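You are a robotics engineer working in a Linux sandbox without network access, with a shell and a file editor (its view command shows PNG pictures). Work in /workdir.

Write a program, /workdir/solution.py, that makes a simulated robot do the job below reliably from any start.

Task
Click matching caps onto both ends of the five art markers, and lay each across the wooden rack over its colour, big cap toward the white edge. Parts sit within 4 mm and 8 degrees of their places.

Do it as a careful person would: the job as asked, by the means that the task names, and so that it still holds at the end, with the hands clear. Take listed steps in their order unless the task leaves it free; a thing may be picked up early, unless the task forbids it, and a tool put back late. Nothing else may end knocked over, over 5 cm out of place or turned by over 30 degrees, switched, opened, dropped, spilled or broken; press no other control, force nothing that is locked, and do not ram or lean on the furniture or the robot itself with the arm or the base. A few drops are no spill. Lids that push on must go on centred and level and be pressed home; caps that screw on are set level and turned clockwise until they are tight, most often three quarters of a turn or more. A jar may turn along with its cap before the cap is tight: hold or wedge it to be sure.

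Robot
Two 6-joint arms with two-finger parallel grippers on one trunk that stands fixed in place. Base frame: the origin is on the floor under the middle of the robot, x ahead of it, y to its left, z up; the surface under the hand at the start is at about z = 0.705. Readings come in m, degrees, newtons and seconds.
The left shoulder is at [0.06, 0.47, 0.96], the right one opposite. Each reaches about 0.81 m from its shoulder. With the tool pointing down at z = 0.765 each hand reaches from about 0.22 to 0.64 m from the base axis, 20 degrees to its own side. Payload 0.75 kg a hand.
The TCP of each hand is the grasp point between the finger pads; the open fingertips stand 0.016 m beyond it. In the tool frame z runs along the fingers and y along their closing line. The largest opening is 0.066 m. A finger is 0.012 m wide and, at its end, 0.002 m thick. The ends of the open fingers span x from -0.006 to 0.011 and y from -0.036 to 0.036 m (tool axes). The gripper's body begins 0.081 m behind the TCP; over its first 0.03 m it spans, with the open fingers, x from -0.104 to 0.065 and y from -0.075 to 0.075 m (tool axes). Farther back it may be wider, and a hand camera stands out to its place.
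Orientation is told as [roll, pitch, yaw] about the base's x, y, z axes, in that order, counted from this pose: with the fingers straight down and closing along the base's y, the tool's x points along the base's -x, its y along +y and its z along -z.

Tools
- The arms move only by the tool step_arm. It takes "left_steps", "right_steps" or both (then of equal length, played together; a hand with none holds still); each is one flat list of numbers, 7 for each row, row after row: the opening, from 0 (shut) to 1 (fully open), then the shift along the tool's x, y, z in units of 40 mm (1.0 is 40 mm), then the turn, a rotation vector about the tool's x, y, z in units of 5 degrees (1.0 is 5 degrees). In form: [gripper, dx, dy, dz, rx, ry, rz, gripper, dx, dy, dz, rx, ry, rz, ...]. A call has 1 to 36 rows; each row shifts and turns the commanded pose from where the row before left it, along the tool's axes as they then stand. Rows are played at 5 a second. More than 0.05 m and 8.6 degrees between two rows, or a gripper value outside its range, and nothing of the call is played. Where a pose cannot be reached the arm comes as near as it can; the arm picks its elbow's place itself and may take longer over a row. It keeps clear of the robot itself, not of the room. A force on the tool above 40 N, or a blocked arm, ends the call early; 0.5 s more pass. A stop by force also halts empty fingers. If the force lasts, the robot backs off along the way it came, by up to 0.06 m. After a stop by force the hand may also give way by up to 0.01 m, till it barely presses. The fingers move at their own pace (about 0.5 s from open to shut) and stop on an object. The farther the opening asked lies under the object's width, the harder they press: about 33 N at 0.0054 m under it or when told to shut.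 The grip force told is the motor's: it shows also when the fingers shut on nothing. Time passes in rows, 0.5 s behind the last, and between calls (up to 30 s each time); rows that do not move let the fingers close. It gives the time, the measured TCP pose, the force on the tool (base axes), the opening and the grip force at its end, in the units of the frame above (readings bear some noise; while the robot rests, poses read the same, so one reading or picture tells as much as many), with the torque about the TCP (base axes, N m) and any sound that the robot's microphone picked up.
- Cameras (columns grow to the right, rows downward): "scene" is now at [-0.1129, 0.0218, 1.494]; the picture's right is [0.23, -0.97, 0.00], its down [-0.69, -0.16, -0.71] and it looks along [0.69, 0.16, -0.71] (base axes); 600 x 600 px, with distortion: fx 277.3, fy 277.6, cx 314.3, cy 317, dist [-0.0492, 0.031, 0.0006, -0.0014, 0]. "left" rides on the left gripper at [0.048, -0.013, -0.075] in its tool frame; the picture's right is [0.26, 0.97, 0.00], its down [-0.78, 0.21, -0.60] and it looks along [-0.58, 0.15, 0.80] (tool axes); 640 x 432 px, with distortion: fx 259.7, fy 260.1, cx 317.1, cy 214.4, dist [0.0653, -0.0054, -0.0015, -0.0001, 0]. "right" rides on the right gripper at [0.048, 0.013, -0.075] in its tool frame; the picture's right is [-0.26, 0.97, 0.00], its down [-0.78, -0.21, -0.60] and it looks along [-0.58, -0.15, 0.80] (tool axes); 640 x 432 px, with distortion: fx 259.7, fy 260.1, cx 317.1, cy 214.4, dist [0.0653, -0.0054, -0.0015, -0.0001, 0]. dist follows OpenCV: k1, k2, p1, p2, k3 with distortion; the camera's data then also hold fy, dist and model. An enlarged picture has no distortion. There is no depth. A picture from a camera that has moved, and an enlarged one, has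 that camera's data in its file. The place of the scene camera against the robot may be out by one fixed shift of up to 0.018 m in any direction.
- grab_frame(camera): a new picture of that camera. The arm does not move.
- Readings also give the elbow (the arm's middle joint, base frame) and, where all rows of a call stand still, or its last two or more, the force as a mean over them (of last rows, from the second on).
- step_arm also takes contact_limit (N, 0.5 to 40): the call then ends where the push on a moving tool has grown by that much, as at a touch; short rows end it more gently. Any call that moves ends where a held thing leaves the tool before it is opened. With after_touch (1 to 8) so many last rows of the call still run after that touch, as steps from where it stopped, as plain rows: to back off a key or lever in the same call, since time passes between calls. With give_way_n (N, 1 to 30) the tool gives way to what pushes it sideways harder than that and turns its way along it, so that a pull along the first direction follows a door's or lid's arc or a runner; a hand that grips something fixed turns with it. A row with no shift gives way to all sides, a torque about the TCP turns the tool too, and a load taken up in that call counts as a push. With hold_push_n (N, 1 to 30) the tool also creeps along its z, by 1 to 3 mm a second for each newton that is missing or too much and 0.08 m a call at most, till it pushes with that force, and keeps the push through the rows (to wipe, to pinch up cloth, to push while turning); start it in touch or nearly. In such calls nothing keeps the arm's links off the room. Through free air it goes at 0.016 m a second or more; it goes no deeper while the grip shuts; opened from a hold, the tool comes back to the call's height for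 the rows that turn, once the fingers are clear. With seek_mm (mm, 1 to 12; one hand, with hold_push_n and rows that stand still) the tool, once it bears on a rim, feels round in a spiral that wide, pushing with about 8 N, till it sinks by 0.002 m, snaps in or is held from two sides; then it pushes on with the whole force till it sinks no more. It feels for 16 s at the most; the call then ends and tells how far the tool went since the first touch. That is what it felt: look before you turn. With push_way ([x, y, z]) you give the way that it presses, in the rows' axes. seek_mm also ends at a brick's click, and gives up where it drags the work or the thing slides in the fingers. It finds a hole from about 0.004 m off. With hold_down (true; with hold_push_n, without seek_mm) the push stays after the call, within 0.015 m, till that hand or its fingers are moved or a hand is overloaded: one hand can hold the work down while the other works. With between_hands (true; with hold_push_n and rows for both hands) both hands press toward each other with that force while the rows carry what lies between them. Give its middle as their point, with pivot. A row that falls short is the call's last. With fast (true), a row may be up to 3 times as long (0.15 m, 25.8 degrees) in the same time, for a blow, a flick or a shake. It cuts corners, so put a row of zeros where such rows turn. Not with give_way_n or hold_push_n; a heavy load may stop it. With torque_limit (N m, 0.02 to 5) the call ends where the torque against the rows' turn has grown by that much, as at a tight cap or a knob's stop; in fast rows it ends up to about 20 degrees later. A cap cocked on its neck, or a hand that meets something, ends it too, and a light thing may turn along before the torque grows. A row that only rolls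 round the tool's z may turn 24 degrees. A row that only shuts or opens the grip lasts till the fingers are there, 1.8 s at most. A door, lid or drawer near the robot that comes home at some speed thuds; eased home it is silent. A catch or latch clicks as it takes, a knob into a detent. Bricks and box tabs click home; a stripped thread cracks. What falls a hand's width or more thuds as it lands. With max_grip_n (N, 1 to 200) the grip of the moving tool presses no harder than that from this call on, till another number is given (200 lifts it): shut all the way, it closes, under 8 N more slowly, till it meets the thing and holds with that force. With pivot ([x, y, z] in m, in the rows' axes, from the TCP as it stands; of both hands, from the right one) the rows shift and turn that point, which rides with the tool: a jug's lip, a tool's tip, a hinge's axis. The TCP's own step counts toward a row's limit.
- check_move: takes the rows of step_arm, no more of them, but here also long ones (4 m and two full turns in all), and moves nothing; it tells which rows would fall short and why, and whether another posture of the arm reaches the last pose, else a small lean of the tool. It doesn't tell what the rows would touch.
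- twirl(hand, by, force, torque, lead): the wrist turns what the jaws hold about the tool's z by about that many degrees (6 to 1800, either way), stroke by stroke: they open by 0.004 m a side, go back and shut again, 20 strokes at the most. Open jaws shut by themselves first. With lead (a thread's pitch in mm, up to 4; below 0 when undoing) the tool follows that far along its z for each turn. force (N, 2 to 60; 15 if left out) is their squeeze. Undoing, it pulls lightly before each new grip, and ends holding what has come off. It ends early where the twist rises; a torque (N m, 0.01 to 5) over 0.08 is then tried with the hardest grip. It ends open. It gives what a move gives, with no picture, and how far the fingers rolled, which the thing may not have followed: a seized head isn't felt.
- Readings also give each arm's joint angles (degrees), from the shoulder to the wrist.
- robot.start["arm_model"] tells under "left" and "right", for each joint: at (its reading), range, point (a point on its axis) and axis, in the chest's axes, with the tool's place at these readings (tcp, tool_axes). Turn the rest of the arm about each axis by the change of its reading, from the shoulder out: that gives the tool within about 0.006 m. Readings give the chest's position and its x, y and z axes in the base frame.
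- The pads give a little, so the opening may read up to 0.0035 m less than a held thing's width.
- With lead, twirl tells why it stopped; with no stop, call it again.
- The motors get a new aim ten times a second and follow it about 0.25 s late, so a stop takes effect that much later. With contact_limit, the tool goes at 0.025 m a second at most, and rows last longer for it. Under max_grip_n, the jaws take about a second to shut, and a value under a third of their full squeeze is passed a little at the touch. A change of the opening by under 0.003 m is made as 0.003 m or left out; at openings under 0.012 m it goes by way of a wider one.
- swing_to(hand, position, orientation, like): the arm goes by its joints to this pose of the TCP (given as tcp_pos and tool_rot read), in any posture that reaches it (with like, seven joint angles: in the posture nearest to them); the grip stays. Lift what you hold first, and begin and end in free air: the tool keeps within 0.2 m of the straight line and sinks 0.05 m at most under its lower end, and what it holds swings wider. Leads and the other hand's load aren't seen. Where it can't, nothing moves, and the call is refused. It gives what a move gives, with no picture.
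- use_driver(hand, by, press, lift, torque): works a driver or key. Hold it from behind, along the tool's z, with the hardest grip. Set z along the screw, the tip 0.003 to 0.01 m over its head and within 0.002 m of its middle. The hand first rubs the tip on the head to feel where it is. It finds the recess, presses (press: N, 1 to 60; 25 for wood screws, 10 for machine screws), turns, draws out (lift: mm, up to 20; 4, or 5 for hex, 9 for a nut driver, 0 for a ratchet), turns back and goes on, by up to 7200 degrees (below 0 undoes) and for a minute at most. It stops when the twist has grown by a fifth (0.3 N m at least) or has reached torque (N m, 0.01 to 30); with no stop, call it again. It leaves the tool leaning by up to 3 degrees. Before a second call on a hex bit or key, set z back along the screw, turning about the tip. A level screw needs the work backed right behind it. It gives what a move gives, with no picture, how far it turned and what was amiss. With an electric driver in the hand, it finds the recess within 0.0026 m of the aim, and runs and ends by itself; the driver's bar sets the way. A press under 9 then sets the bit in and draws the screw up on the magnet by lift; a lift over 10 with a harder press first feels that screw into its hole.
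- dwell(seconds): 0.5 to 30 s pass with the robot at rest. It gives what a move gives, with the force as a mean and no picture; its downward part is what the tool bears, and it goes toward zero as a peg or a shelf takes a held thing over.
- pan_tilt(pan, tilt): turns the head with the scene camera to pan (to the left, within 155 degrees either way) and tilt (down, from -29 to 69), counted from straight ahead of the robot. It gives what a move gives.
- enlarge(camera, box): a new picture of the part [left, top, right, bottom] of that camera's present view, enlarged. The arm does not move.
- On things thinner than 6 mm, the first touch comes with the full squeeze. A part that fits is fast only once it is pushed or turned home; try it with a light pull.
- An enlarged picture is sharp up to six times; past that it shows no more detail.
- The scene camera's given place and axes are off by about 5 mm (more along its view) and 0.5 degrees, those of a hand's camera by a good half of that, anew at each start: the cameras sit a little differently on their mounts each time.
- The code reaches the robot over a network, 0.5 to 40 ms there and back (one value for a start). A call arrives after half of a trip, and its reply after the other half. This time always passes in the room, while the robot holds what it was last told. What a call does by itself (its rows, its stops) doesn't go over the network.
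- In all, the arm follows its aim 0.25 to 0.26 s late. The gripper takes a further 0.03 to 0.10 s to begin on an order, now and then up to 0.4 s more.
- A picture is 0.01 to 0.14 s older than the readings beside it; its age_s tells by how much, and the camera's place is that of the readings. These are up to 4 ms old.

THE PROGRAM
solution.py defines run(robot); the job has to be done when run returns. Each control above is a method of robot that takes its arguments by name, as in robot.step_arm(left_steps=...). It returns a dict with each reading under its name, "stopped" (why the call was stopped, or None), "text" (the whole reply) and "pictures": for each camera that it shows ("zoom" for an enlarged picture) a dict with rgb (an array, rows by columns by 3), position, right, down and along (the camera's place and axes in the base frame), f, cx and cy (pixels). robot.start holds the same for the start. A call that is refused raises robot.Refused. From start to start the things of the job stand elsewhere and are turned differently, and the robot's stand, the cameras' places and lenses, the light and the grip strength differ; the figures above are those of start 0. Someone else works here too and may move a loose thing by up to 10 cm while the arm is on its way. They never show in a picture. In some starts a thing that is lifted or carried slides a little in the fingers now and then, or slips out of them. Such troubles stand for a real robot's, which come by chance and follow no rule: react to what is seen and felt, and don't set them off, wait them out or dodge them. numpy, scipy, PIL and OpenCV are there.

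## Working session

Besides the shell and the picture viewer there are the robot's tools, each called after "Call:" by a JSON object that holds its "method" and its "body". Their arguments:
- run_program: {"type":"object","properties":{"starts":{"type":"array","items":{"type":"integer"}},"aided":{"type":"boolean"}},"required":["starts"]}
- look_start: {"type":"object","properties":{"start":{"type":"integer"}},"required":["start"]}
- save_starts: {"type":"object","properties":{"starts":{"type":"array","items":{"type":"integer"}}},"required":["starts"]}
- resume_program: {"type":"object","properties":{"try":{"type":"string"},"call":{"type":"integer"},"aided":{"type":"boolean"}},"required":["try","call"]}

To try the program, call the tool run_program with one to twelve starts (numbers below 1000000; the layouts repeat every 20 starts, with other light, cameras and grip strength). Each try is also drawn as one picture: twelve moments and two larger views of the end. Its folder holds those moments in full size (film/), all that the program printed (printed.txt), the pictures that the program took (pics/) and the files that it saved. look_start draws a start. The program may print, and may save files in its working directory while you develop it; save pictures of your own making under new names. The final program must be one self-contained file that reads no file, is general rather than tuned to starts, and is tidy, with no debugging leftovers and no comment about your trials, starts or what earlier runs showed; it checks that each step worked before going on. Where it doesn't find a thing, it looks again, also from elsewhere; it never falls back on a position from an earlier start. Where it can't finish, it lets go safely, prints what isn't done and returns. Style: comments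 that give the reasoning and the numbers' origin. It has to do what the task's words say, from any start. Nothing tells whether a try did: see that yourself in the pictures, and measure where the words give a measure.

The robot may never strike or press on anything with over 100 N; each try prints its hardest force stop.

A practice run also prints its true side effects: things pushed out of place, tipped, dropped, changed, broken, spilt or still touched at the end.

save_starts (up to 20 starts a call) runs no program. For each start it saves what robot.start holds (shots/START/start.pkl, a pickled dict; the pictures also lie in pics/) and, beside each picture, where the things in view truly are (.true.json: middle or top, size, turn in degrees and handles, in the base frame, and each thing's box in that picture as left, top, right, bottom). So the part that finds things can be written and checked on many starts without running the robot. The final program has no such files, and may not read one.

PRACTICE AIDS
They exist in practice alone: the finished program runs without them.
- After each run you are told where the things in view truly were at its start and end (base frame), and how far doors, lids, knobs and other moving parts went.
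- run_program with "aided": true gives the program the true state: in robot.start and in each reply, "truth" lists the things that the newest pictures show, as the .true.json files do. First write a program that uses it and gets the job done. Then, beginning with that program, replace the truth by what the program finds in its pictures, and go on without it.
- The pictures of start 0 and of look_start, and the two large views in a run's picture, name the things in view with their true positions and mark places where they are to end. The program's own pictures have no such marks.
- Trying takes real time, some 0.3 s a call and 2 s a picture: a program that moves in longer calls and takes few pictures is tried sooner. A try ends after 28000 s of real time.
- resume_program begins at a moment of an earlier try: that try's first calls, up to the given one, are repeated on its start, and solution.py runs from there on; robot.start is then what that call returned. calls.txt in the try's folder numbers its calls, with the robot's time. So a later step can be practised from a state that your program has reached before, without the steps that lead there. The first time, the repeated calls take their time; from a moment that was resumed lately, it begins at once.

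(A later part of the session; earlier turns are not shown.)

```bash
cd /workdir && ls && wc -l *.py && cat sol.py
```

```text
__pycache__
armerr.pkl
ba.py
ba0.pkl
dbg.py
dev.py
exp13.py
fing.py
m.png
m2.png
mont.py
old
pics
pl2.py
plot.py
reach.py
runs
shots
sol.py
solution.py
start0
t1.py
t2.py
t3.py
tab.py
tmp
vis.py
   92 ba.py
   65 dbg.py
   67 dev.py
   43 exp13.py
   46 fing.py
   12 mont.py
    8 pl2.py
   13 plot.py
   27 reach.py
  581 sol.py
   43 solution.py
   16 t1.py
   24 t2.py
    8 t3.py
   13 tab.py
   91 vis.py
 1149 total
import cv2
import numpy as np
from scipy.linalg import block_diag
from scipy.ndimage import gaussian_filter1d
from scipy.spatial.transform import Rotation

MM, DEG = 1e-3, np.pi / 180
UP = np.array([0.0, 0.0, 1.0])
SIDES = ('left', 'right')
HUE = {'red': 2, 'yellow': 45, 'green': 138, 'blue': 222, 'purple': 274}
MAT = 0.714
RADIUS = {'marker': 7.5, 'big': 7.93, 'small': 6.7}
HALF = {'marker': 45.5, 'big': 17.7, 'small': 14.5}
END = {'big': 1, 'small': -1}
BARREL = [(-45.5, 7.5, -43.1, 7.5, 'w'), (-43.1, 7.4, -31.4, 7.4, 'c'), (-31.4, 7.5, 31.4, 7.5, 'w'),
          (31.4, 7.4, 43.1, 7.4, 'c'), (43.1, 7.5, 45.5, 7.5, 'w')]
BARE = {'big': [(45.5, 6, 58.5, 6, 'g'), (58.5, 6, 66.5, 3.9, 'g'), (66.5, 2.8, 71, 2.8, 'c'), (71, 2.8, 75.5, 1.2, 'c')],
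        'small': [(-70.3, 1, -64.5, 1.3, 'c'), (-64.5, 1.9, -55.5, 5, 'g'), (-55.5, 5, -45.5, 5, 'g')]}
SLOT = {'red': 64, 'yellow': 32, 'green': 0, 'blue': -32, 'purple': -64}
PATCH_X, PATCH_Y, RAIL_X, TOOTH_Z, NOTCH_Z, NOTCH_Y = 22, 12, 24.5, 13, 2.5, 10.5
PAD_X, TIP_Z, FULL_OPEN = 2.5, 16, 66
IN_HAND = np.array([3 * MM, 0.4 * MM, 2 * MM, 3 * DEG, 0.7 * DEG])
ON_MAT = np.array([1 * MM, 1 * MM, 1.5 * DEG])
PAINT = {'c': 0, 'w': 1, 'g': 2, 'k': 3}


def trace(*a, **k):
    pass


# ---------------------------------------------------------------- geometry

def rot(v):
    return cv2.Rodrigues(np.asarray(v, float))[0]


def rotvec(R):
    return Rotation.from_matrix(R).as_rotvec()


def pose(R=np.eye(3), p=(0, 0, 0)):
    T = np.eye(4)
    T[:3, :3], T[:3, 3] = R, p
    return T


def shift(x=0.0, y=0.0, z=0.0):
    return pose(p=(x, y, z))


def turn(x=0.0, y=0.0, z=0.0):
    return pose(rot([x, y, z]))


def inv(T):
    return pose(T[:3, :3].T, -T[:3, :3].T @ T[:3, 3])


def twist(x):
    return pose(rot(x[3:6]), x[:3])


def nudged(grip, d):
    pads = shift(PAD_X * MM, 0, 10 * MM)
    return pads @ twist([d[0], d[1], d[2], 0, d[3], d[4]]) @ inv(pads) @ grip


def between(A, B):
    D = inv(A) @ B
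    return np.r_[D[:3, 3], rotvec(D[:3, :3])]


def apply(T, X):
    return X @ T[:3, :3].T + T[:3, 3]


def norm(v):
    return np.linalg.norm(v, axis=-1)


def unit(v):
    return v / (norm(v)[..., None] + 1e-12)


def square(M):
    u, _, vt = np.linalg.svd(M)
    return u @ vt


def jacobian(f, x):
    y = f(x)
    return np.array([(f(x + 1e-6 * e) - y) / 1e-6 for e in np.eye(len(x))]).T


# ---------------------------------------------------------------- pictures

class View:
    def __init__(self, picture, camera):
        self.camera = camera
        rgb, self.f = picture['rgb'], picture['f']
        self.centre = np.array([picture['cx'], picture['cy']])
        if 'dist' in picture:
            lens = np.array([[self.f, 0, self.centre[0]], [0, picture['fy'], self.centre[1]], [0, 0, 1]])
            ideal = lens.copy()
            ideal[1, 1] = self.f
            maps = cv2.initUndistortRectifyMap(lens, np.array(picture['dist']), None, ideal, rgb.shape[1::-1], cv2.CV_32FC1)
            rgb = cv2.remap(rgb, *maps, cv2.INTER_CUBIC)
        self.raw = rgb
        self.pose = pose(square(np.c_[picture['right'], picture['down'], picture['along']]), picture['position'])
        self.size = np.array(rgb.shape[1::-1])
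        image = rgb.astype(np.float32)
        top = image.max(2)
        grey = image[(top > 45) & (top < 240) & (top - image.min(2) < 0.3 * top)]
        image = cv2.GaussianBlur(image / np.median(grey, 0), (0, 0), 0.7)
        self.luma = image.mean(2)
        self.chroma = image.max(2) - image.min(2)
        self.hue = cv2.cvtColor(image, cv2.COLOR_RGB2HSV)[..., 0]
        self.maps = {}

    def colour(self, name):
        if name not in self.maps:
            off = np.abs((self.hue - HUE[name] + 180) % 360 - 180)
            limit = 19 if name in ('red', 'yellow') else 30
            self.maps[name] = self.chroma * np.clip((limit - off) / 8, 0, 1)
        return self.maps[name]

    def pixel(self, X):
        return X[..., :2] / X[..., 2:] * self.f + self.centre

    def inside(self, uv, margin=3):
        return ((uv > margin) & (uv < self.size - 1 - margin)).all(-1)


def sample(image, uv):
    uv = uv.astype(np.float32)
    return cv2.remap(image, uv[..., 0], uv[..., 1], cv2.INTER_LINEAR, borderMode=cv2.BORDER_REPLICATE)


def edge_rows(points, tangent, inward, paint):
    return np.c_[points * MM, np.broadcast_to(tangent, points.shape), np.broadcast_to(inward, points.shape),
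                 np.full(len(points), PAINT[paint])]


def line(a, b, inward, paint, step):
    a, b = np.array(a, float), np.array(b, float)
    at = np.linspace(0, 1, int(norm(b - a) / step) + 2)[1:-1, None]
    return edge_rows(a + (b - a) * at, unit(b - a), inward, paint)


def lathe_edges(profile, eye, step=1.5):
    eye = eye / MM
    facing, rows = np.arctan2(eye[2], eye[1]), [np.zeros((0, 10))]
    for i, (x0, r0, x1, r1, paint) in enumerate(profile):
        slope = (r1 - r0) / (x1 - x0)
        cos = (r0 + slope * (eye[0] - x0)) / np.hypot(eye[1], eye[2])
        if abs(cos) > 0.95:
            continue
        half = np.arccos(cos)
        for a in (facing + half, facing - half):
            out = np.array([0, np.cos(a), np.sin(a)])
            rows.append(line([x0, 0, 0] + r0 * out, [x1, 0, 0] + r1 * out, -out, paint, step * (2 if paint == 'w' else 1)))
        if paint != 'c' or r0 < 5:
            continue
        for x, r, inward, last in ((x0, r0, 1, i == 0), (x1, r1, -1, i == len(profile) - 1)):
            if last and (eye[0] - x) * inward < 0:
                a = facing + np.arange(half + 0.2, 2 * np.pi - half - 0.19, step / r)
            else:
                a = facing + np.arange(0.25 - half, half - 0.24, step / r)
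            rows.append(edge_rows(np.c_[x + 0 * a, r * np.cos(a), r * np.sin(a)], np.c_[0 * a, -np.sin(a), np.cos(a)],
                                  [inward, 0, 0], 'c'))
    return np.vstack(rows)


def patch_edges(colour, eye):
    eye, y, rows = eye / MM, SLOT[colour], []
    for s in (1, -1):
        rim = np.vstack([line([-PATCH_X, y + s * PATCH_Y, 0], [PATCH_X, y + s * PATCH_Y, 0], [0, -s, 0], 'c', 2),
                         line([s * PATCH_X, y - PATCH_Y, 0], [s * PATCH_X, y + PATCH_Y, 0], [-s, 0, 0], 'c', 2)])
        x = rim[:, 0] / MM
        rows.append(rim[np.abs(x + (eye[0] - x) * TOOTH_Z / eye[2]) < RAIL_X - 1])
        near = np.sign(eye[0]) * RAIL_X
        notch = line([near, y, NOTCH_Z], [near, y + s * NOTCH_Y, TOOTH_Z], [0, -s, 1], 'c', 2)
        P = notch[:, :3] / MM
        behind = eye + (P - eye) * eye[2] / (eye[2] - P[:, 2:])
        rows.append(notch[(np.abs(behind[:, 0]) < PATCH_X - 1.5) & (np.abs(behind[:, 1] - y) < PATCH_Y - 1.5)])
    return np.vstack(rows)


def finger_edges(width):
    rows = []
    for s in (1, -1):
        def at(x, y, z):
            return [x, s * (width / 2 + y), z]
        rows += [line(at(7.45, 0, 16), at(-2.45, 0, 16), [0, s, 0], 'k', 1.2),
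                 line(at(-2.45, 0, 16), at(-9.1, 1.8, -4), [0, s, 0], 'k', 1.5),
                 line(at(7.45, 1.95, 16), at(11.7, 10.4, -4), [-1, -s / 2, 0], 'k', 1.5)]
    return np.vstack(rows)


def find_edges(view, T, rows, colour, reach):
    X = apply(T, rows[:, :3])
    keep = X[:, 2] > 0.02
    keep[keep] = view.inside(view.pixel(X[keep]))
    rows, X = rows[keep], X[keep]
    p = view.pixel(X)
    if not len(rows):
        return X, p, p, np.zeros(0), 0
    t, inward = (unit(view.pixel(X + rows[:, i:i + 3] @ T[:3, :3].T * 1e-4) - p) for i in (3, 6))
    n = np.c_[-t[:, 1], t[:, 0]]
    n *= np.sign(np.sum(n * inward, 1))[:, None]
    d = np.arange(-reach - 4, reach + 4.01, 0.5)
    uv = p[:, None] + d[:, None] * n[:, None]
    luma, tint = (sum(sample(image, uv + k * t[:, None]) for k in (-1, 0, 1)) / 3
                  for image in (view.luma, view.colour(colour) if colour else view.chroma))
    paint = rows[:, 9].astype(int)
    level = np.choose(paint[:, None], [tint, luma, -luma, -luma])
    slope = gaussian_filter1d(level, 1.5, axis=1, order=1)
    peak = (slope >= np.roll(slope, 1, 1)) & (slope > np.roll(slope, -1, 1)) & (np.abs(d) <= reach)
    i = np.clip(np.argmax(slope * peak * np.exp(-0.5 * (d / reach) ** 2), 1), 7, len(d) - 8)

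    def at(values, k):
        return values[np.arange(len(i)), i + k]
    a, b, c = at(slope, -1), at(slope, 0), at(slope, 1)
    found = p + (d[i] + 0.25 * (a - c) / np.minimum(a - 2 * b + c, -1e-6))[:, None] * n
    lit = at(luma, -7) + at(tint, -7) / 2 > 0.3
    plain = lit & (at(luma, 7) > 0.28) & (np.maximum(at(tint, -5), at(tint, 5)) < 0.3)
    keep = at(peak, 0) & (at(level, 5) - at(level, -5) > 0.15) & view.inside(found)
    keep &= np.choose(paint, [lit & (at(tint, -6) < 0.5 * at(tint, 6)), plain, plain, at(luma, 5) < 0.35])
    return rows[keep, :3], found[keep], n[keep], np.array([1, 0.6, 0.3, 1])[paint[keep]], len(rows)


class Fit:
    """shapes: (view, edges(eye), colour); place(x): each shape's pose in its camera."""

    def __init__(self, shapes, place, prior, reaches, x=None):
        prior = np.asarray(prior, float)
        stiff = np.diag(prior ** -2) if prior.ndim == 1 else np.linalg.inv(prior)
        x = np.zeros(len(prior)) if x is None else np.array(x, float)
        for reach in reaches:
            found = [find_edges(view, T, edges(inv(T)[:3, 3]), colour, reach)
                     for (view, edges, colour), T in zip(shapes, place(x))]

            def misses(x):
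                return np.concatenate([np.sum((shape[0].pixel(apply(T, f[0])) - f[1]) * f[2], 1)
                                       for shape, T, f in zip(shapes, place(x), found)])
            trust, miss, J = np.concatenate([f[3] for f in found]), misses(x), jacobian(misses, x)
            step = np.zeros(len(x))
            for scale in np.geomspace(max(reach / 2, 1), max(reach / 8, 0.6), 6):
                w = trust / (1 + ((miss + J @ step) / scale) ** 2) ** 2 / (1.2 * scale) ** 2
                H = J.T @ (J * w[:, None]) + stiff
                step = -np.linalg.solve(H, J.T @ (w * miss) + stiff @ x)
            x = x + step
        close = np.split(np.abs(misses(x)) < max(1.0, reach / 3), np.cumsum([len(f[0]) for f in found])[:-1])
        self.x, self.cov = x, np.linalg.inv(H)
        self.hits, self.tried = np.array([c.sum() for c in close]), np.array([f[4] for f in found])
        trace('fit', shapes, place(x), found, self)


class Thing:
    def __init__(self, kind, colour, at):
        self.kind, self.colour, self.pose = kind, colour, at
        self.capped = set()

    def __str__(self):
        return {'rack': 'rack', 'marker': f'{self.colour} marker'}.get(self.kind, f'{self.kind} {self.colour} cap')

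    def profile(self):
        if self.kind != 'marker':
            return [(-HALF[self.kind], RADIUS[self.kind], HALF[self.kind], RADIUS[self.kind], 'c')]
        ends = dict(BARE)
        for kind in self.capped:
            x = END[kind] * (HALF['marker'] + HALF[kind])
            ends[kind] = [(x - HALF[kind], RADIUS[kind], x + HALF[kind], RADIUS[kind], 'c')]
        return ends['small'] + BARREL + ends['big']

    def span(self):
        if self.kind == 'rack':
            return np.array([0, 76 * MM, 0])
        return np.array([self.profile()[-1][2] * MM, 0, 0])

    def shapes(self, view):
        if self.kind == 'rack':
            return [(view, lambda eye, c=c: patch_edges(c, eye), c) for c in SLOT]
        return [(view, lambda eye: lathe_edges(self.profile(), eye), self.colour)]


# ---------------------------------------------------------------- arms

class Arm:
    JOINTS = [0, 1, 3, 4, 5, 6]
    SLACK = np.array([0.1, 1.2, 0.3, 0.05, 0.15, 0.05]) * DEG
    LEARN = np.array([0.25, 0.5, 0.35, 0.3, 0.3, 0.3])
    EASE = np.array([3, 0.001, 0.7, 1.5, 1.5, 1.5]) * DEG
    STIFFNESS = np.array([155, 265, 227, 80, 200, 60])
    LOCAL = np.r_[[1.5 * MM] * 3, [0.4 * DEG] * 3]

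    def __init__(self, side, start):
        model, chest = start['arm_model'][side], np.array(start['chest position'])
        self.side = side
        self.zero = np.array(model['at'])[self.JOINTS] * DEG
        self.range = np.array(model['range'])[self.JOINTS] * DEG
        self.points = np.array(model['point'])[self.JOINTS] + chest
        self.axes = unit(np.array(model['axis'])[self.JOINTS])
        self.tool = pose(square(np.array(model['tool_axes']).T), np.array(model['tcp']) + chest)
        self.wrist = apply(inv(self.tool), self.points[4])
        self.upper, self.fore = norm(self.points[2] - self.points[1]), norm(self.points[4] - self.points[2])
        self.read(start)
        self.aim, self.opening = self.q.copy(), FULL_OPEN
        self.sag, self.slack = np.array([0, -1.1, -0.3, 0, 0, 0]) * DEG, self.SLACK.copy()
        self.eye = inv(self.tcp) @ View(start['pictures'][side], side).pose
        self.error = np.zeros(21)
        self.cov = np.diag(np.r_[[2 * DEG] * 6, [3 * MM] * 3, [0.5 * DEG] * 3, [8 * MM] * 3, self.LOCAL] ** 2)
        self.seen_at = self.q.copy()
        self.holds, self.grip = None, None

    def read(self, reply):
        R = Rotation.from_euler('xyz', reply[self.side + '_tool_rot'], degrees=True).as_matrix() @ np.diag([-1, 1, -1])
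        self.tcp = pose(R, reply[self.side + '_tcp_pos'])
        self.q = self.polish(self.tcp, np.array(reply[self.side + '_joint angles'])[self.JOINTS] * DEG)
        self.width = reply[self.side + '_gripper_width'] / MM

    def chain(self, q):
        T, axes, points = np.eye(4), [], []
        for axis, point, angle in zip(self.axes, self.points, q - self.zero):
            axes.append(T[:3, :3] @ axis)
            points.append(apply(T, point))
            R = rot(axis * angle)
            T = T @ pose(R, point - R @ point)
        T, axes = T @ self.tool, np.array(axes)
        return T, np.vstack([np.cross(axes, T[:3, 3] - np.array(points)).T, axes.T])

    def polish(self, T, q):
        for _ in range(4):
            now, J = self.chain(q)
            miss = np.r_[T[:3, 3] - now[:3, 3], rotvec(T[:3, :3] @ now[:3, :3].T)]
            q = q + np.linalg.solve(J.T @ J + 1e-6 * np.eye(6), J.T @ miss)
        return q

    def model(self, q, error):
        return shift(*error[12:15]) @ self.chain(q + error[:6])[0] @ twist(error[6:12] + error[15:])

    def nearness(self, q):
        return np.exp(-np.sum(((q - self.seen_at) / (np.array([20, 20, 20, 60, 60, 90]) * DEG)) ** 2))

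    def hand(self, q=None):
        q = self.q if q is None else q
        return self.model(q, np.r_[self.error[:15], self.error[15:] * self.nearness(q)])

    def solve(self, H, exact=True):
        """Joint angles that put the hand at H, or None."""
        T = shift(*-self.error[12:15]) @ H @ inv(twist(self.error[6:12]))
        w = apply(T, self.wrist) - self.points[1]
        d, a, b = norm(w), self.upper, self.fore
        if not 0.1 < d < a + b - 2 * MM:
            return None

        def angles(upper, fore):
            return np.array([np.arctan2(fore[1], fore[0]) * self.axes[0, 2], upper, 0])
        slope = np.arctan2(np.hypot(*w[:2]), w[2])
        upper = slope - np.arccos((a * a + d * d - b * b) / (2 * a * d))
        fore = slope + np.arccos((b * b + d * d - a * a) / (2 * b * d))
        shoulder = upper - 11.3 * DEG
        q = np.array([np.arctan2(w[1], w[0]) * np.sign(self.axes[0, 2]), shoulder, fore - shoulder, 0, 0, 0])
        straight, J = self.chain(q)
        roll, pitch, spin = J[3:, 3:].T
        B = np.c_[roll, pitch, np.cross(roll, pitch)]
        q[3:] = Rotation.from_matrix(B.T @ T[:3, :3] @ straight[:3, :3].T @ B).as_euler('XYX') * [1, 1, np.sign(roll @ spin)]
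        if exact:
            q = self.polish(T, q)
            T = T @ inv(twist(self.error[15:] * self.nearness(q - self.error[:6])))
            q = self.polish(T, q)
        return q - self.error[:6]

    def doubt(self):
        """Covariance of the hand's true pose about the modelled one."""
        keep = np.r_[np.ones(15), np.full(6, self.nearness(self.q))]
        self.error = self.error * keep
        self.cov = self.cov * np.outer(keep, keep) + np.diag(np.r_[np.zeros(15), (1.05 - keep[15:] ** 2) * self.LOCAL ** 2])
        self.seen_at = self.q.copy()
        H = self.hand()
        J = jacobian(lambda e: between(H, self.model(self.q, e)), self.error)
        return J, J @ self.cov @ J.T

    def learn(self, J, before, offset, after):
        seen = self.hand() @ twist(offset)
        gain = self.cov @ J.T @ np.linalg.inv(before)
        self.cov = self.cov - gain @ (before - after) @ gain.T
        for _ in range(3):
            self.error = self.error + gain @ between(self.hand(), seen)


class Job:
    def __init__(self, robot):
        self.robot, self.reply = robot, robot.start
        self.left, self.right = self.arms = [Arm(side, robot.start) for side in SIDES]
        self.lying, self.plain = [], robot.start['pictures']
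        self.head = View(robot.start['pictures']['scene'], 'scene').pose

    # ------------------------------------------------------------ moving

    def call(self, control, **arguments):
        self.reply = getattr(self.robot, control)(**arguments)
        for arm in self.arms:
            arm.read(self.reply)
        trace('call', self, control)
        return self.reply

    def drive(self, aims, speed=25 * MM, rest=0, **options):
        """aims: {arm: joint angles to command}."""
        count = 1
        for arm, aim in aims.items():
            way = norm(arm.chain(aim)[0][:3, 3] - arm.chain(arm.aim)[0][:3, 3])
            count = max(count, int(max(way / speed, np.abs(aim - arm.aim).sum() / (8 * DEG))) + 1)
        rows = {}
        for arm, aim in aims.items():
            share = np.r_[np.linspace(0, 1, count + 1), np.ones(rest)]
            path = [arm.chain(arm.aim + (aim - arm.aim) * s)[0] for s in share]
            for T, s in zip(path[1:-1], share[1:]):
                T[:3, 3] = path[0][:3, 3] * (1 - s) + path[-1][:3, 3] * s
            rows[arm] = np.array([np.r_[arm.opening / FULL_OPEN, between(A, B) / np.repeat([40 * MM, 5 * DEG], 3)]
                                  for A, B in zip(path, path[1:])])
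            arm.aim = aim.copy()
        for i in range(0, count + rest, 36):
            reply = self.call('step_arm', **{arm.side + '_steps': r[i:i + 36].ravel().tolist() for arm, r in rows.items()}, **options)
            if reply['stopped']:
                print('STOP', reply['stopped'])
        return reply

    def swing(self, arm, q):
        T = arm.chain(q)[0]
        angles = Rotation.from_matrix(T[:3, :3] @ np.diag([-1, 1, -1])).as_euler('xyz', degrees=True)
        self.call('swing_to', hand=arm.side, position=T[:3, 3].tolist(), orientation=angles.tolist(),
                  like=np.insert(q / DEG, 2, 0).tolist())
        arm.aim = q.copy()

    def go(self, goals, **options):
        """goals: {arm: joint angles to arrive at}."""
        way = {arm: np.clip((q - arm.q) / (0.12 * DEG), -1, 1) for arm, q in goals.items()}
        self.drive({arm: q + arm.sag + arm.slack * way[arm] for arm, q in goals.items()}, **options)
        for arm, q in goals.items():
            short = np.clip(q - arm.q, -DEG, DEG)
            arm.sag += arm.LEARN * short
            arm.slack = np.clip(arm.slack + arm.LEARN / 2 * short * way[arm], arm.SLACK / 2, arm.SLACK * 1.4)

    def move(self, arm, H, **options):
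        self.go({arm: arm.solve(H)}, **options)

    def correct(self, arms, miss):
        """One small step of the arms that takes the weighted miss(joint angles) toward zero."""
        q = np.concatenate([arm.q for arm in arms])
        ease, step = np.tile(Arm.EASE, len(arms)), np.zeros(len(q))
        J = jacobian(lambda x: miss(*x.reshape(-1, 6)), q)
        for _ in range(2):
            step -= np.linalg.solve(J.T @ J + np.diag(ease ** -2), J.T @ miss(*(q + step).reshape(-1, 6)))
        self.go(dict(zip(arms, (q + step).reshape(-1, 6))), speed=4 * MM, rest=1)

    def settle(self, arm, H, tolerance=(1, 1, 1), tries=10):
        scale = np.r_[0.2 * MM * np.array(tolerance), [0.6 * DEG] * 3]
        for k in range(tries):
            miss = between(H, arm.hand())
            if norm(miss[:3] / MM / tolerance) < 1 and norm(miss[3:]) < 1.5 * DEG:
                break
            q = arm.solve(H)
            if abs(q[1] - arm.q[1]) > 0.6 * DEG:
                self.go({arm: q}, speed=8 * MM, rest=1)
            else:
                self.correct([arm], lambda q: between(H, arm.hand(q)) / scale)
        trace('settle', arm, k, between(H, arm.hand()))

    def jaws(self, arm, opening, **options):
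        arm.opening = opening
        self.drive({arm: arm.aim}, rest=2, **options)

    # ------------------------------------------------------------ looking

    def snap(self, camera, box=None):
        if box is None:
            reply = self.robot.grab_frame(camera=camera)
        else:
            reply = self.robot.enlarge(camera=camera, box=[int(b) for b in box])
        picture, = reply['pictures'].values()
        trace('picture', self, camera, picture, reply)
        return View(picture, camera)

    def find_fingers(self, arm):
        view = self.snap(arm.side)
        fit = Fit([(view, lambda eye: finger_edges(arm.width), None)], lambda x: [inv(arm.eye) @ twist(x)],
                  [4 * MM] * 3 + [0.15 * DEG] * 3, [16, 8, 4, 2])
        arm.eye = inv(twist(fit.x)) @ arm.eye
        return view

    def zoom(self, camera, point, size):
        """An enlarged picture about a point; size is the width in plain pixels."""
        eye, plain = self.camera(camera), self.plain[camera]
        X = apply(inv(eye), point)
        height, width = plain['rgb'].shape[:2]
        box = np.array([size, size * height / width])
        middle = X[:2] / X[2] * plain['f'] + [plain['cx'], plain['cy']]
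        corner = np.clip(middle - box / 2, 0, [width, height] - box)
        return self.snap(camera, np.r_[corner, corner + box])

    def camera(self, name):
        if name == 'scene':
            return self.head
        arm = self.arms[SIDES.index(name)]
        return arm.hand() @ arm.eye

    def observe(self, views, arms, reaches=(12, 8, 5, 3)):
        """Fit hands, what they hold and what lies about to pictures of one moment."""
        doubts = {arm: arm.doubt() for arm in arms}
        hands = {arm: arm.hand() for arm in arms}
        holder = {arm.holds: arm for arm in arms if arm.holds}
        shapes, owners = [], []
        for view in views:
            for thing in self.lying + list(holder):
                at = hands[holder[thing]] @ holder[thing].grip if thing in holder else thing.pose
                X = apply(inv(self.camera(view.camera)) @ at, np.linspace(-1, 1, 5)[:, None] * thing.span())
                if view.inside(view.pixel(X[X[:, 2] > 0.03])).any():
                    for shape in thing.shapes(view):
                        shapes.append(shape)
                        owners.append(thing)
        blocks = {arm: doubts[arm][1] for arm in arms}
        for thing in owners:
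            blocks[thing] = np.diag((IN_HAND if thing in holder else ON_MAT) ** 2)
        ends = np.cumsum([len(b) for b in blocks.values()])
        part = {key: slice(end - len(b), end) for (key, b), end in zip(blocks.items(), ends)}

        def poses(x):
            at = {arm: hands[arm] @ twist(x[part[arm]]) for arm in arms}
            for thing in dict.fromkeys(owners):
                d = x[part[thing]]
                if thing in holder:
                    at[thing] = at[holder[thing]] @ nudged(holder[thing].grip, d)
                else:
                    at[thing] = thing.pose @ twist([d[0], d[1], 0, 0, 0, d[2]])
            return at

        def place(x):
            at = poses(x)
            eyes = {'scene': inv(self.head), **{arm.side: inv(at[arm] @ arm.eye) for arm in arms}}
            return [eyes[shape[0].camera] @ at[thing] for shape, thing in zip(shapes, owners)]
        fit = Fit(shapes, place, block_diag(*blocks.values()), reaches)
        for arm in arms:
            arm.learn(*doubts[arm], fit.x[part[arm]], fit.cov[part[arm], part[arm]])
            if arm.holds in part:
                arm.grip = nudged(arm.grip, fit.x[part[arm.holds]])
        trace('observe', fit, part, shapes, owners)
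        return poses(fit.x)

    # ------------------------------------------------------------ handling

    def grasp(self, thing, way, tilt, roll=0.0, along=0.0):
        """Hand pose in the thing's frame."""
        depth = (RADIUS[thing.kind] - 1.2 - 5 * abs(np.sin(tilt))) / np.cos(tilt)
        return (shift(along * MM) @ turn(z=(way > 0) * np.pi) @ turn(y=np.pi) @ turn(x=roll) @ turn(y=tilt)
                @ shift(-PAD_X * MM, 0, (depth - TIP_Z) * MM))

    def pick(self, arm, thing, G):
        arm.opening = 32
        self.move(arm, shift(z=0.09) @ thing.pose @ G)
        self.move(arm, shift(z=0.035) @ thing.pose @ G, rest=1)
        H = self.observe([self.snap(arm.side)], [arm])[thing] @ G
        self.move(arm, shift(z=8 * MM) @ H, speed=10 * MM)
        self.settle(arm, H, (1.5, 2, 0.8))
        self.jaws(arm, 0)
        arm.holds, arm.grip = thing, inv(G)
        self.lying.remove(thing)
        self.move(arm, shift(z=0.07) @ H, speed=15 * MM)

    # ------------------------------------------------------------ capping

    def offset(self, left=None, right=None):
        """The cap's mouth against the marker's end: gap to home, two shifts and two tilts."""
        kind = self.right.holds.kind
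        seat = self.left.hand(left) @ self.left.grip @ turn(z=(kind == 'small') * np.pi) @ shift(HALF['marker'] * MM)
        mouth = inv(seat) @ self.right.hand(right) @ self.right.grip @ shift(HALF[kind] * MM)
        return np.r_[mouth[:3, 3], -mouth[1:3, 0]]

    def advance(self, gap):
        scale = np.array([0.3 * MM, 0.1 * MM, 0.1 * MM, 0.2 * DEG, 0.2 * DEG])
        self.correct(self.arms, lambda left, right: (self.offset(left, right) - [gap, 0, 0, 0, 0]) / scale)
```

```bash
cd /workdir && cat solution.py && cat dbg.py && cat mont.py
```

```text
import sys; sys.path.insert(0,'/workdir')
from dbg import *
def run(robot):
    d=Dbg(); j=Job(robot); L,R=j.arms
    j.lying=true_things(robot.start['truth']); T={(t.kind,t.colour):t for t in j.lying}
    m,c=T['marker','red'],T['big','red']
    down=lambda x,y,z:pose(np.diag([-1.,1,-1]),[x,y,z])
    def see():
        mouth=apply(R.hand()@R.grip,np.array([.02,0,0]))
        j.observe([j.snap('left'),j.snap('right'),j.zoom('scene',mouth-[.03,0,0],100)],j.arms,(12,8,5,3)); d.p(rel(j))
    def goal(x): 
        M=L.hand()@L.grip; C=R.hand()@R.grip; a=-M[:3,0]; Rm=rot(np.cross(C[:3,0],a))@C[:3,:3]
        return pose(Rm,apply(M,np.array([x*MM+.0177,0,0])))@inv(R.grip)
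    def state():
        r=j.reply; d.p(rel(j).split('gL')[0],'F',r['left_contact_force'],r['right_contact_force'],'lagL',(L.aim-L.q)/DEG,'lagR',(R.aim-R.q)/DEG,extra(r))
    try:
        j.swing(L,L.solve(down(.3,.5,.95))); j.swing(R,R.solve(down(.3,-.5,.95)))
        j.call('pan_tilt',pan=0,tilt=53); v=j.snap('scene',[214,217,414,417])
        sh=[(s,t) for t in j.lying for s in t.shapes(v)]
        f=Fit([s for s,t in sh],lambda x:[inv(v.pose@twist(x))@t.pose for s,t in sh],[.01]*3+[.01]*3,[30,20,8,5,3]); j.head=v.pose@twist(f.x)
        j.go({L:L.solve(down(.42,.24,.88)),R:R.solve(down(.40,-.14,.86))},rest=1)
        for a in j.arms: j.observe([j.find_fingers(a)],[a],(30,20,12,8,5,3))
        j.pick(L,m,j.grasp(m,1,0)); j.observe([j.snap('left')],[L])
        j.pick(R,c,j.grasp(c,1,0,along=1)); j.observe([j.snap('right')],[R])
        j.go({a:a.solve(shift(z=.04)@a.hand()) for a in j.arms})
        C=shift(.42,0,.79)
        HL=C@shift(-.0755)@turn(x=-48*DEG)@inv(L.grip); HR=C@shift(.0177+.025)@turn(x=45*DEG)@turn(z=np.pi)@inv(R.grip)
        j.go({L:L.solve(shift(0,.05,.06)@HL),R:R.solve(shift(0.02,-.05,.06)@HR)})
        j.go({L:L.solve(HL),R:R.solve(HR)},speed=.012); state(); j.settle(L,HL,(4,4,4)); j.settle(R,HR,(4,4,4)); state(); d.check(j)
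        for g in [50,45,40,36]: j.advance(g*MM); state()
        see(); d.check(j)
        for g in [35,32,29,26,23,20,17,14,11]:
            j.advance(g*MM); state()
            if g in(26,11): see(); d.check(j)
        M=L.hand()@L.grip; a=M[:3,0]; P=apply(M,np.array([.05,0,0])); aim={k:k.aim.copy() for k in j.arms}; u={}
        for k,sg in((L,1),(R,-1)):
            u[k]=k.chain(k.q)[1].T@np.r_[sg*a,np.cross(P-k.hand()[:3,3],sg*a)]/k.STIFFNESS; d.p(u[k]/DEG*10)
        for F in range(2,32,2):
            j.drive({L:aim[L]+u[L]*F,R:aim[R]+u[R]*F},speed=.003,rest=1); d.p(F); state()
            if F%10==0: see()
            if j.reply['stopped'] or extra(j.reply): break
        see(); d.check(j)
    finally: d.save(j)
import sol, pickle, cv2, numpy as np, os, time
from sol import *
np.set_printoptions(precision=2,suppress=True,linewidth=250)
class Dbg:
    def __init__(s,draw=True):
        s.out=open('out.txt','w'); s.log=[]; s.n=0; s.npic=0; s.draw=draw; os.makedirs('fits',exist_ok=True); sol.trace=s
    def p(s,*a): print(f'[{s.n}]',*a,file=s.out,flush=True)
    def __call__(s,kind,*a):
        if kind=='call':
            j,c=a; s.n+=1; r=j.reply
            s.log.append(dict(n=s.n,kind='call',r={k:v for k,v in r.items() if k not in('pictures',)},aim={x.side:x.aim.copy() for x in j.arms},q={x.side:x.q.copy() for x in j.arms}))
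            if r['stopped']: s.p('STOPPED',r['stopped'])
            for k in r:
                if 'sound' in k or 'heard' in k: s.p('SOUND',k,r[k])
        elif kind=='picture':
            j,cam,pic,r=a; s.n+=1
            s.log.append(dict(n=s.n,kind='pic',cam=cam,pic={k:v for k,v in pic.items() if k!='rgb'},truth=r.get('truth'),hand={x.side:x.hand() for x in j.arms},eye={x.side:x.eye for x in j.arms},grip={x.side:x.grip for x in j.arms}))
        elif kind=='settle': s.p('settle',a[0].side,a[1],a[2][:3]/MM,a[2][3:]/DEG)
        elif kind=='observe':
            f,part,shapes,owners=a; sd=np.sqrt(np.diag(f.cov)); o=[]
            for k,sl in part.items():
                n=sl.stop-sl.start; u=np.r_[[MM]*3,[DEG]*3][:n]
                if n==6: o.append(f'{k.side} {f.x[sl]/u} sd {(sd[sl]/u)[:3]}')
                if n==5: o.append(f'<{k}> {f.x[sl]/u} '+' '.join(f'{sh[0].camera[0]}{h}/{t}' for sh,w,h,t in zip(shapes,owners,f.hits,f.tried) if w is k))
            s.p('obs',*o,'hits',f.hits.sum(),f.tried.sum())
        elif kind=='fit':
            if s.draw: draw(f'fits/{s.n:03d}',*a)
        else: s.p(kind,*a)
    def check(s,job):
        r=job.robot; job.robot=None; pickle.dump(job,open(f'ck{s.n}.pkl','wb')); job.robot=r; s.p('CHECKPOINT')
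    def resume(s,robot,run,n):
        j=pickle.load(open(f'/workdir/runs/{run}/ck{n}.pkl','rb')); j.robot=robot; s.n=n; return j
    def save(s,job): pickle.dump(dict(log=s.log,arms=job.arms,lying=job.lying,head=job.head),open('log.pkl','wb'))
def draw(name,shapes,Ts,found,fit=None,sc=1.5):
    views=list({id(x[0]):x[0] for x in shapes}.values())
    for k,v in enumerate(views):
        im=cv2.resize(v.raw[...,::-1],None,fx=sc,fy=sc,interpolation=cv2.INTER_CUBIC).copy()
        for (vv,ed,col),T,f in zip(shapes,Ts,found):
            if vv is not v: continue
            X=apply(T,ed(inv(T)[:3,3])[:,:3])
            for p in v.pixel(X[X[:,2]>0.02]):
                if np.abs(p).max()<5000: cv2.circle(im,tuple(np.round((p+.5)*sc-.5).astype(int)),1,(255,255,0),-1)
            for p in f[1]: cv2.circle(im,tuple(np.round((p+.5)*sc-.5).astype(int)),1,(0,0,255) if col!='red' else (0,255,255),-1)
        cv2.imwrite(name+('' if k==0 else f'_{k}')+'.jpg',im,[1,90])
def true_things(truth):
    tr={t['name']:t for t in truth}; out=[]
    def ly(t,yaw,z): return pose(rot([0,0,yaw*DEG]),[*t['centre'][:2],z])
    for c in HUE:
        t=tr.get(f'{c} art marker')
        if t: out.append(Thing('marker',c,ly(t,t['yaw']-5+180,.7215)@shift(-0.0175)))
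        for k in('big','small'):
            t=tr.get(f'{k} {c} art marker cap')
            if t: out.append(Thing(k,c,ly(t,t['yaw']+(180 if k=='small' else 0),MAT+(.008 if k=='big' else .007))))
    t=tr['wooden marker rack']; out.append(Thing('rack',None,ly(t,t['yaw'],.724)@shift(-.007)))
    return out

import json
def load_pic(f):
    p=json.load(open(f[:-4]+'.json')); p['rgb']=cv2.imread(f)[...,::-1].copy(); return p

def rel(j,kind=None):
    L,R=j.arms; kind=R.holds.kind; M=L.hand()@L.grip@turn(z=(kind=='small')*np.pi); C=R.hand()@R.grip@shift(HALF[kind]*MM)@turn(z=np.pi)
    p=apply(inv(M),C[:3,3]); a=M[:3,:3].T@C[:3,0]; B=R.hand()[:3,:3].T@M[:3,:3]
    return f'x {p[0]/MM:.1f} lat {(B@[0,p[1],p[2]])[1:]/MM} ang {(B@[0,a[1],a[2]])[1:]/DEG} gL {L.grip[:3,3]/MM} gR {R.grip[:3,3]/MM} pitch {L.grip[2,0]/DEG:.1f} {R.grip[2,0]/DEG:.1f}'
def extra(r): return [l for l in r['text'].split('\n') if not l.startswith(('left','right','chest','head','clock'))]
import sys,cv2,numpy as np
# mont.py out cols scale files...
out=sys.argv[1]; cols=int(sys.argv[2]); sc=float(sys.argv[3]); fs=sys.argv[4:]
ims=[]
for f in fs:
    im=cv2.imread(f); im=cv2.resize(im,None,fx=sc,fy=sc,interpolation=cv2.INTER_AREA if sc<1 else cv2.INTER_CUBIC)
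    cv2.putText(im,f.split('/')[-1][:-4],(3,14),0,0.5,(0,255,255),1); ims.append(im)
h=max(i.shape[0] for i in ims); w=max(i.shape[1] for i in ims)
rows=(len(ims)+cols-1)//cols
M=np.zeros((rows*h,cols*w,3),np.uint8)
for k,i in enumerate(ims): M[k//cols*h:k//cols*h+i.shape[0],k%cols*w:k%cols*w+i.shape[1]]=i
cv2.imwrite(out,M)
```

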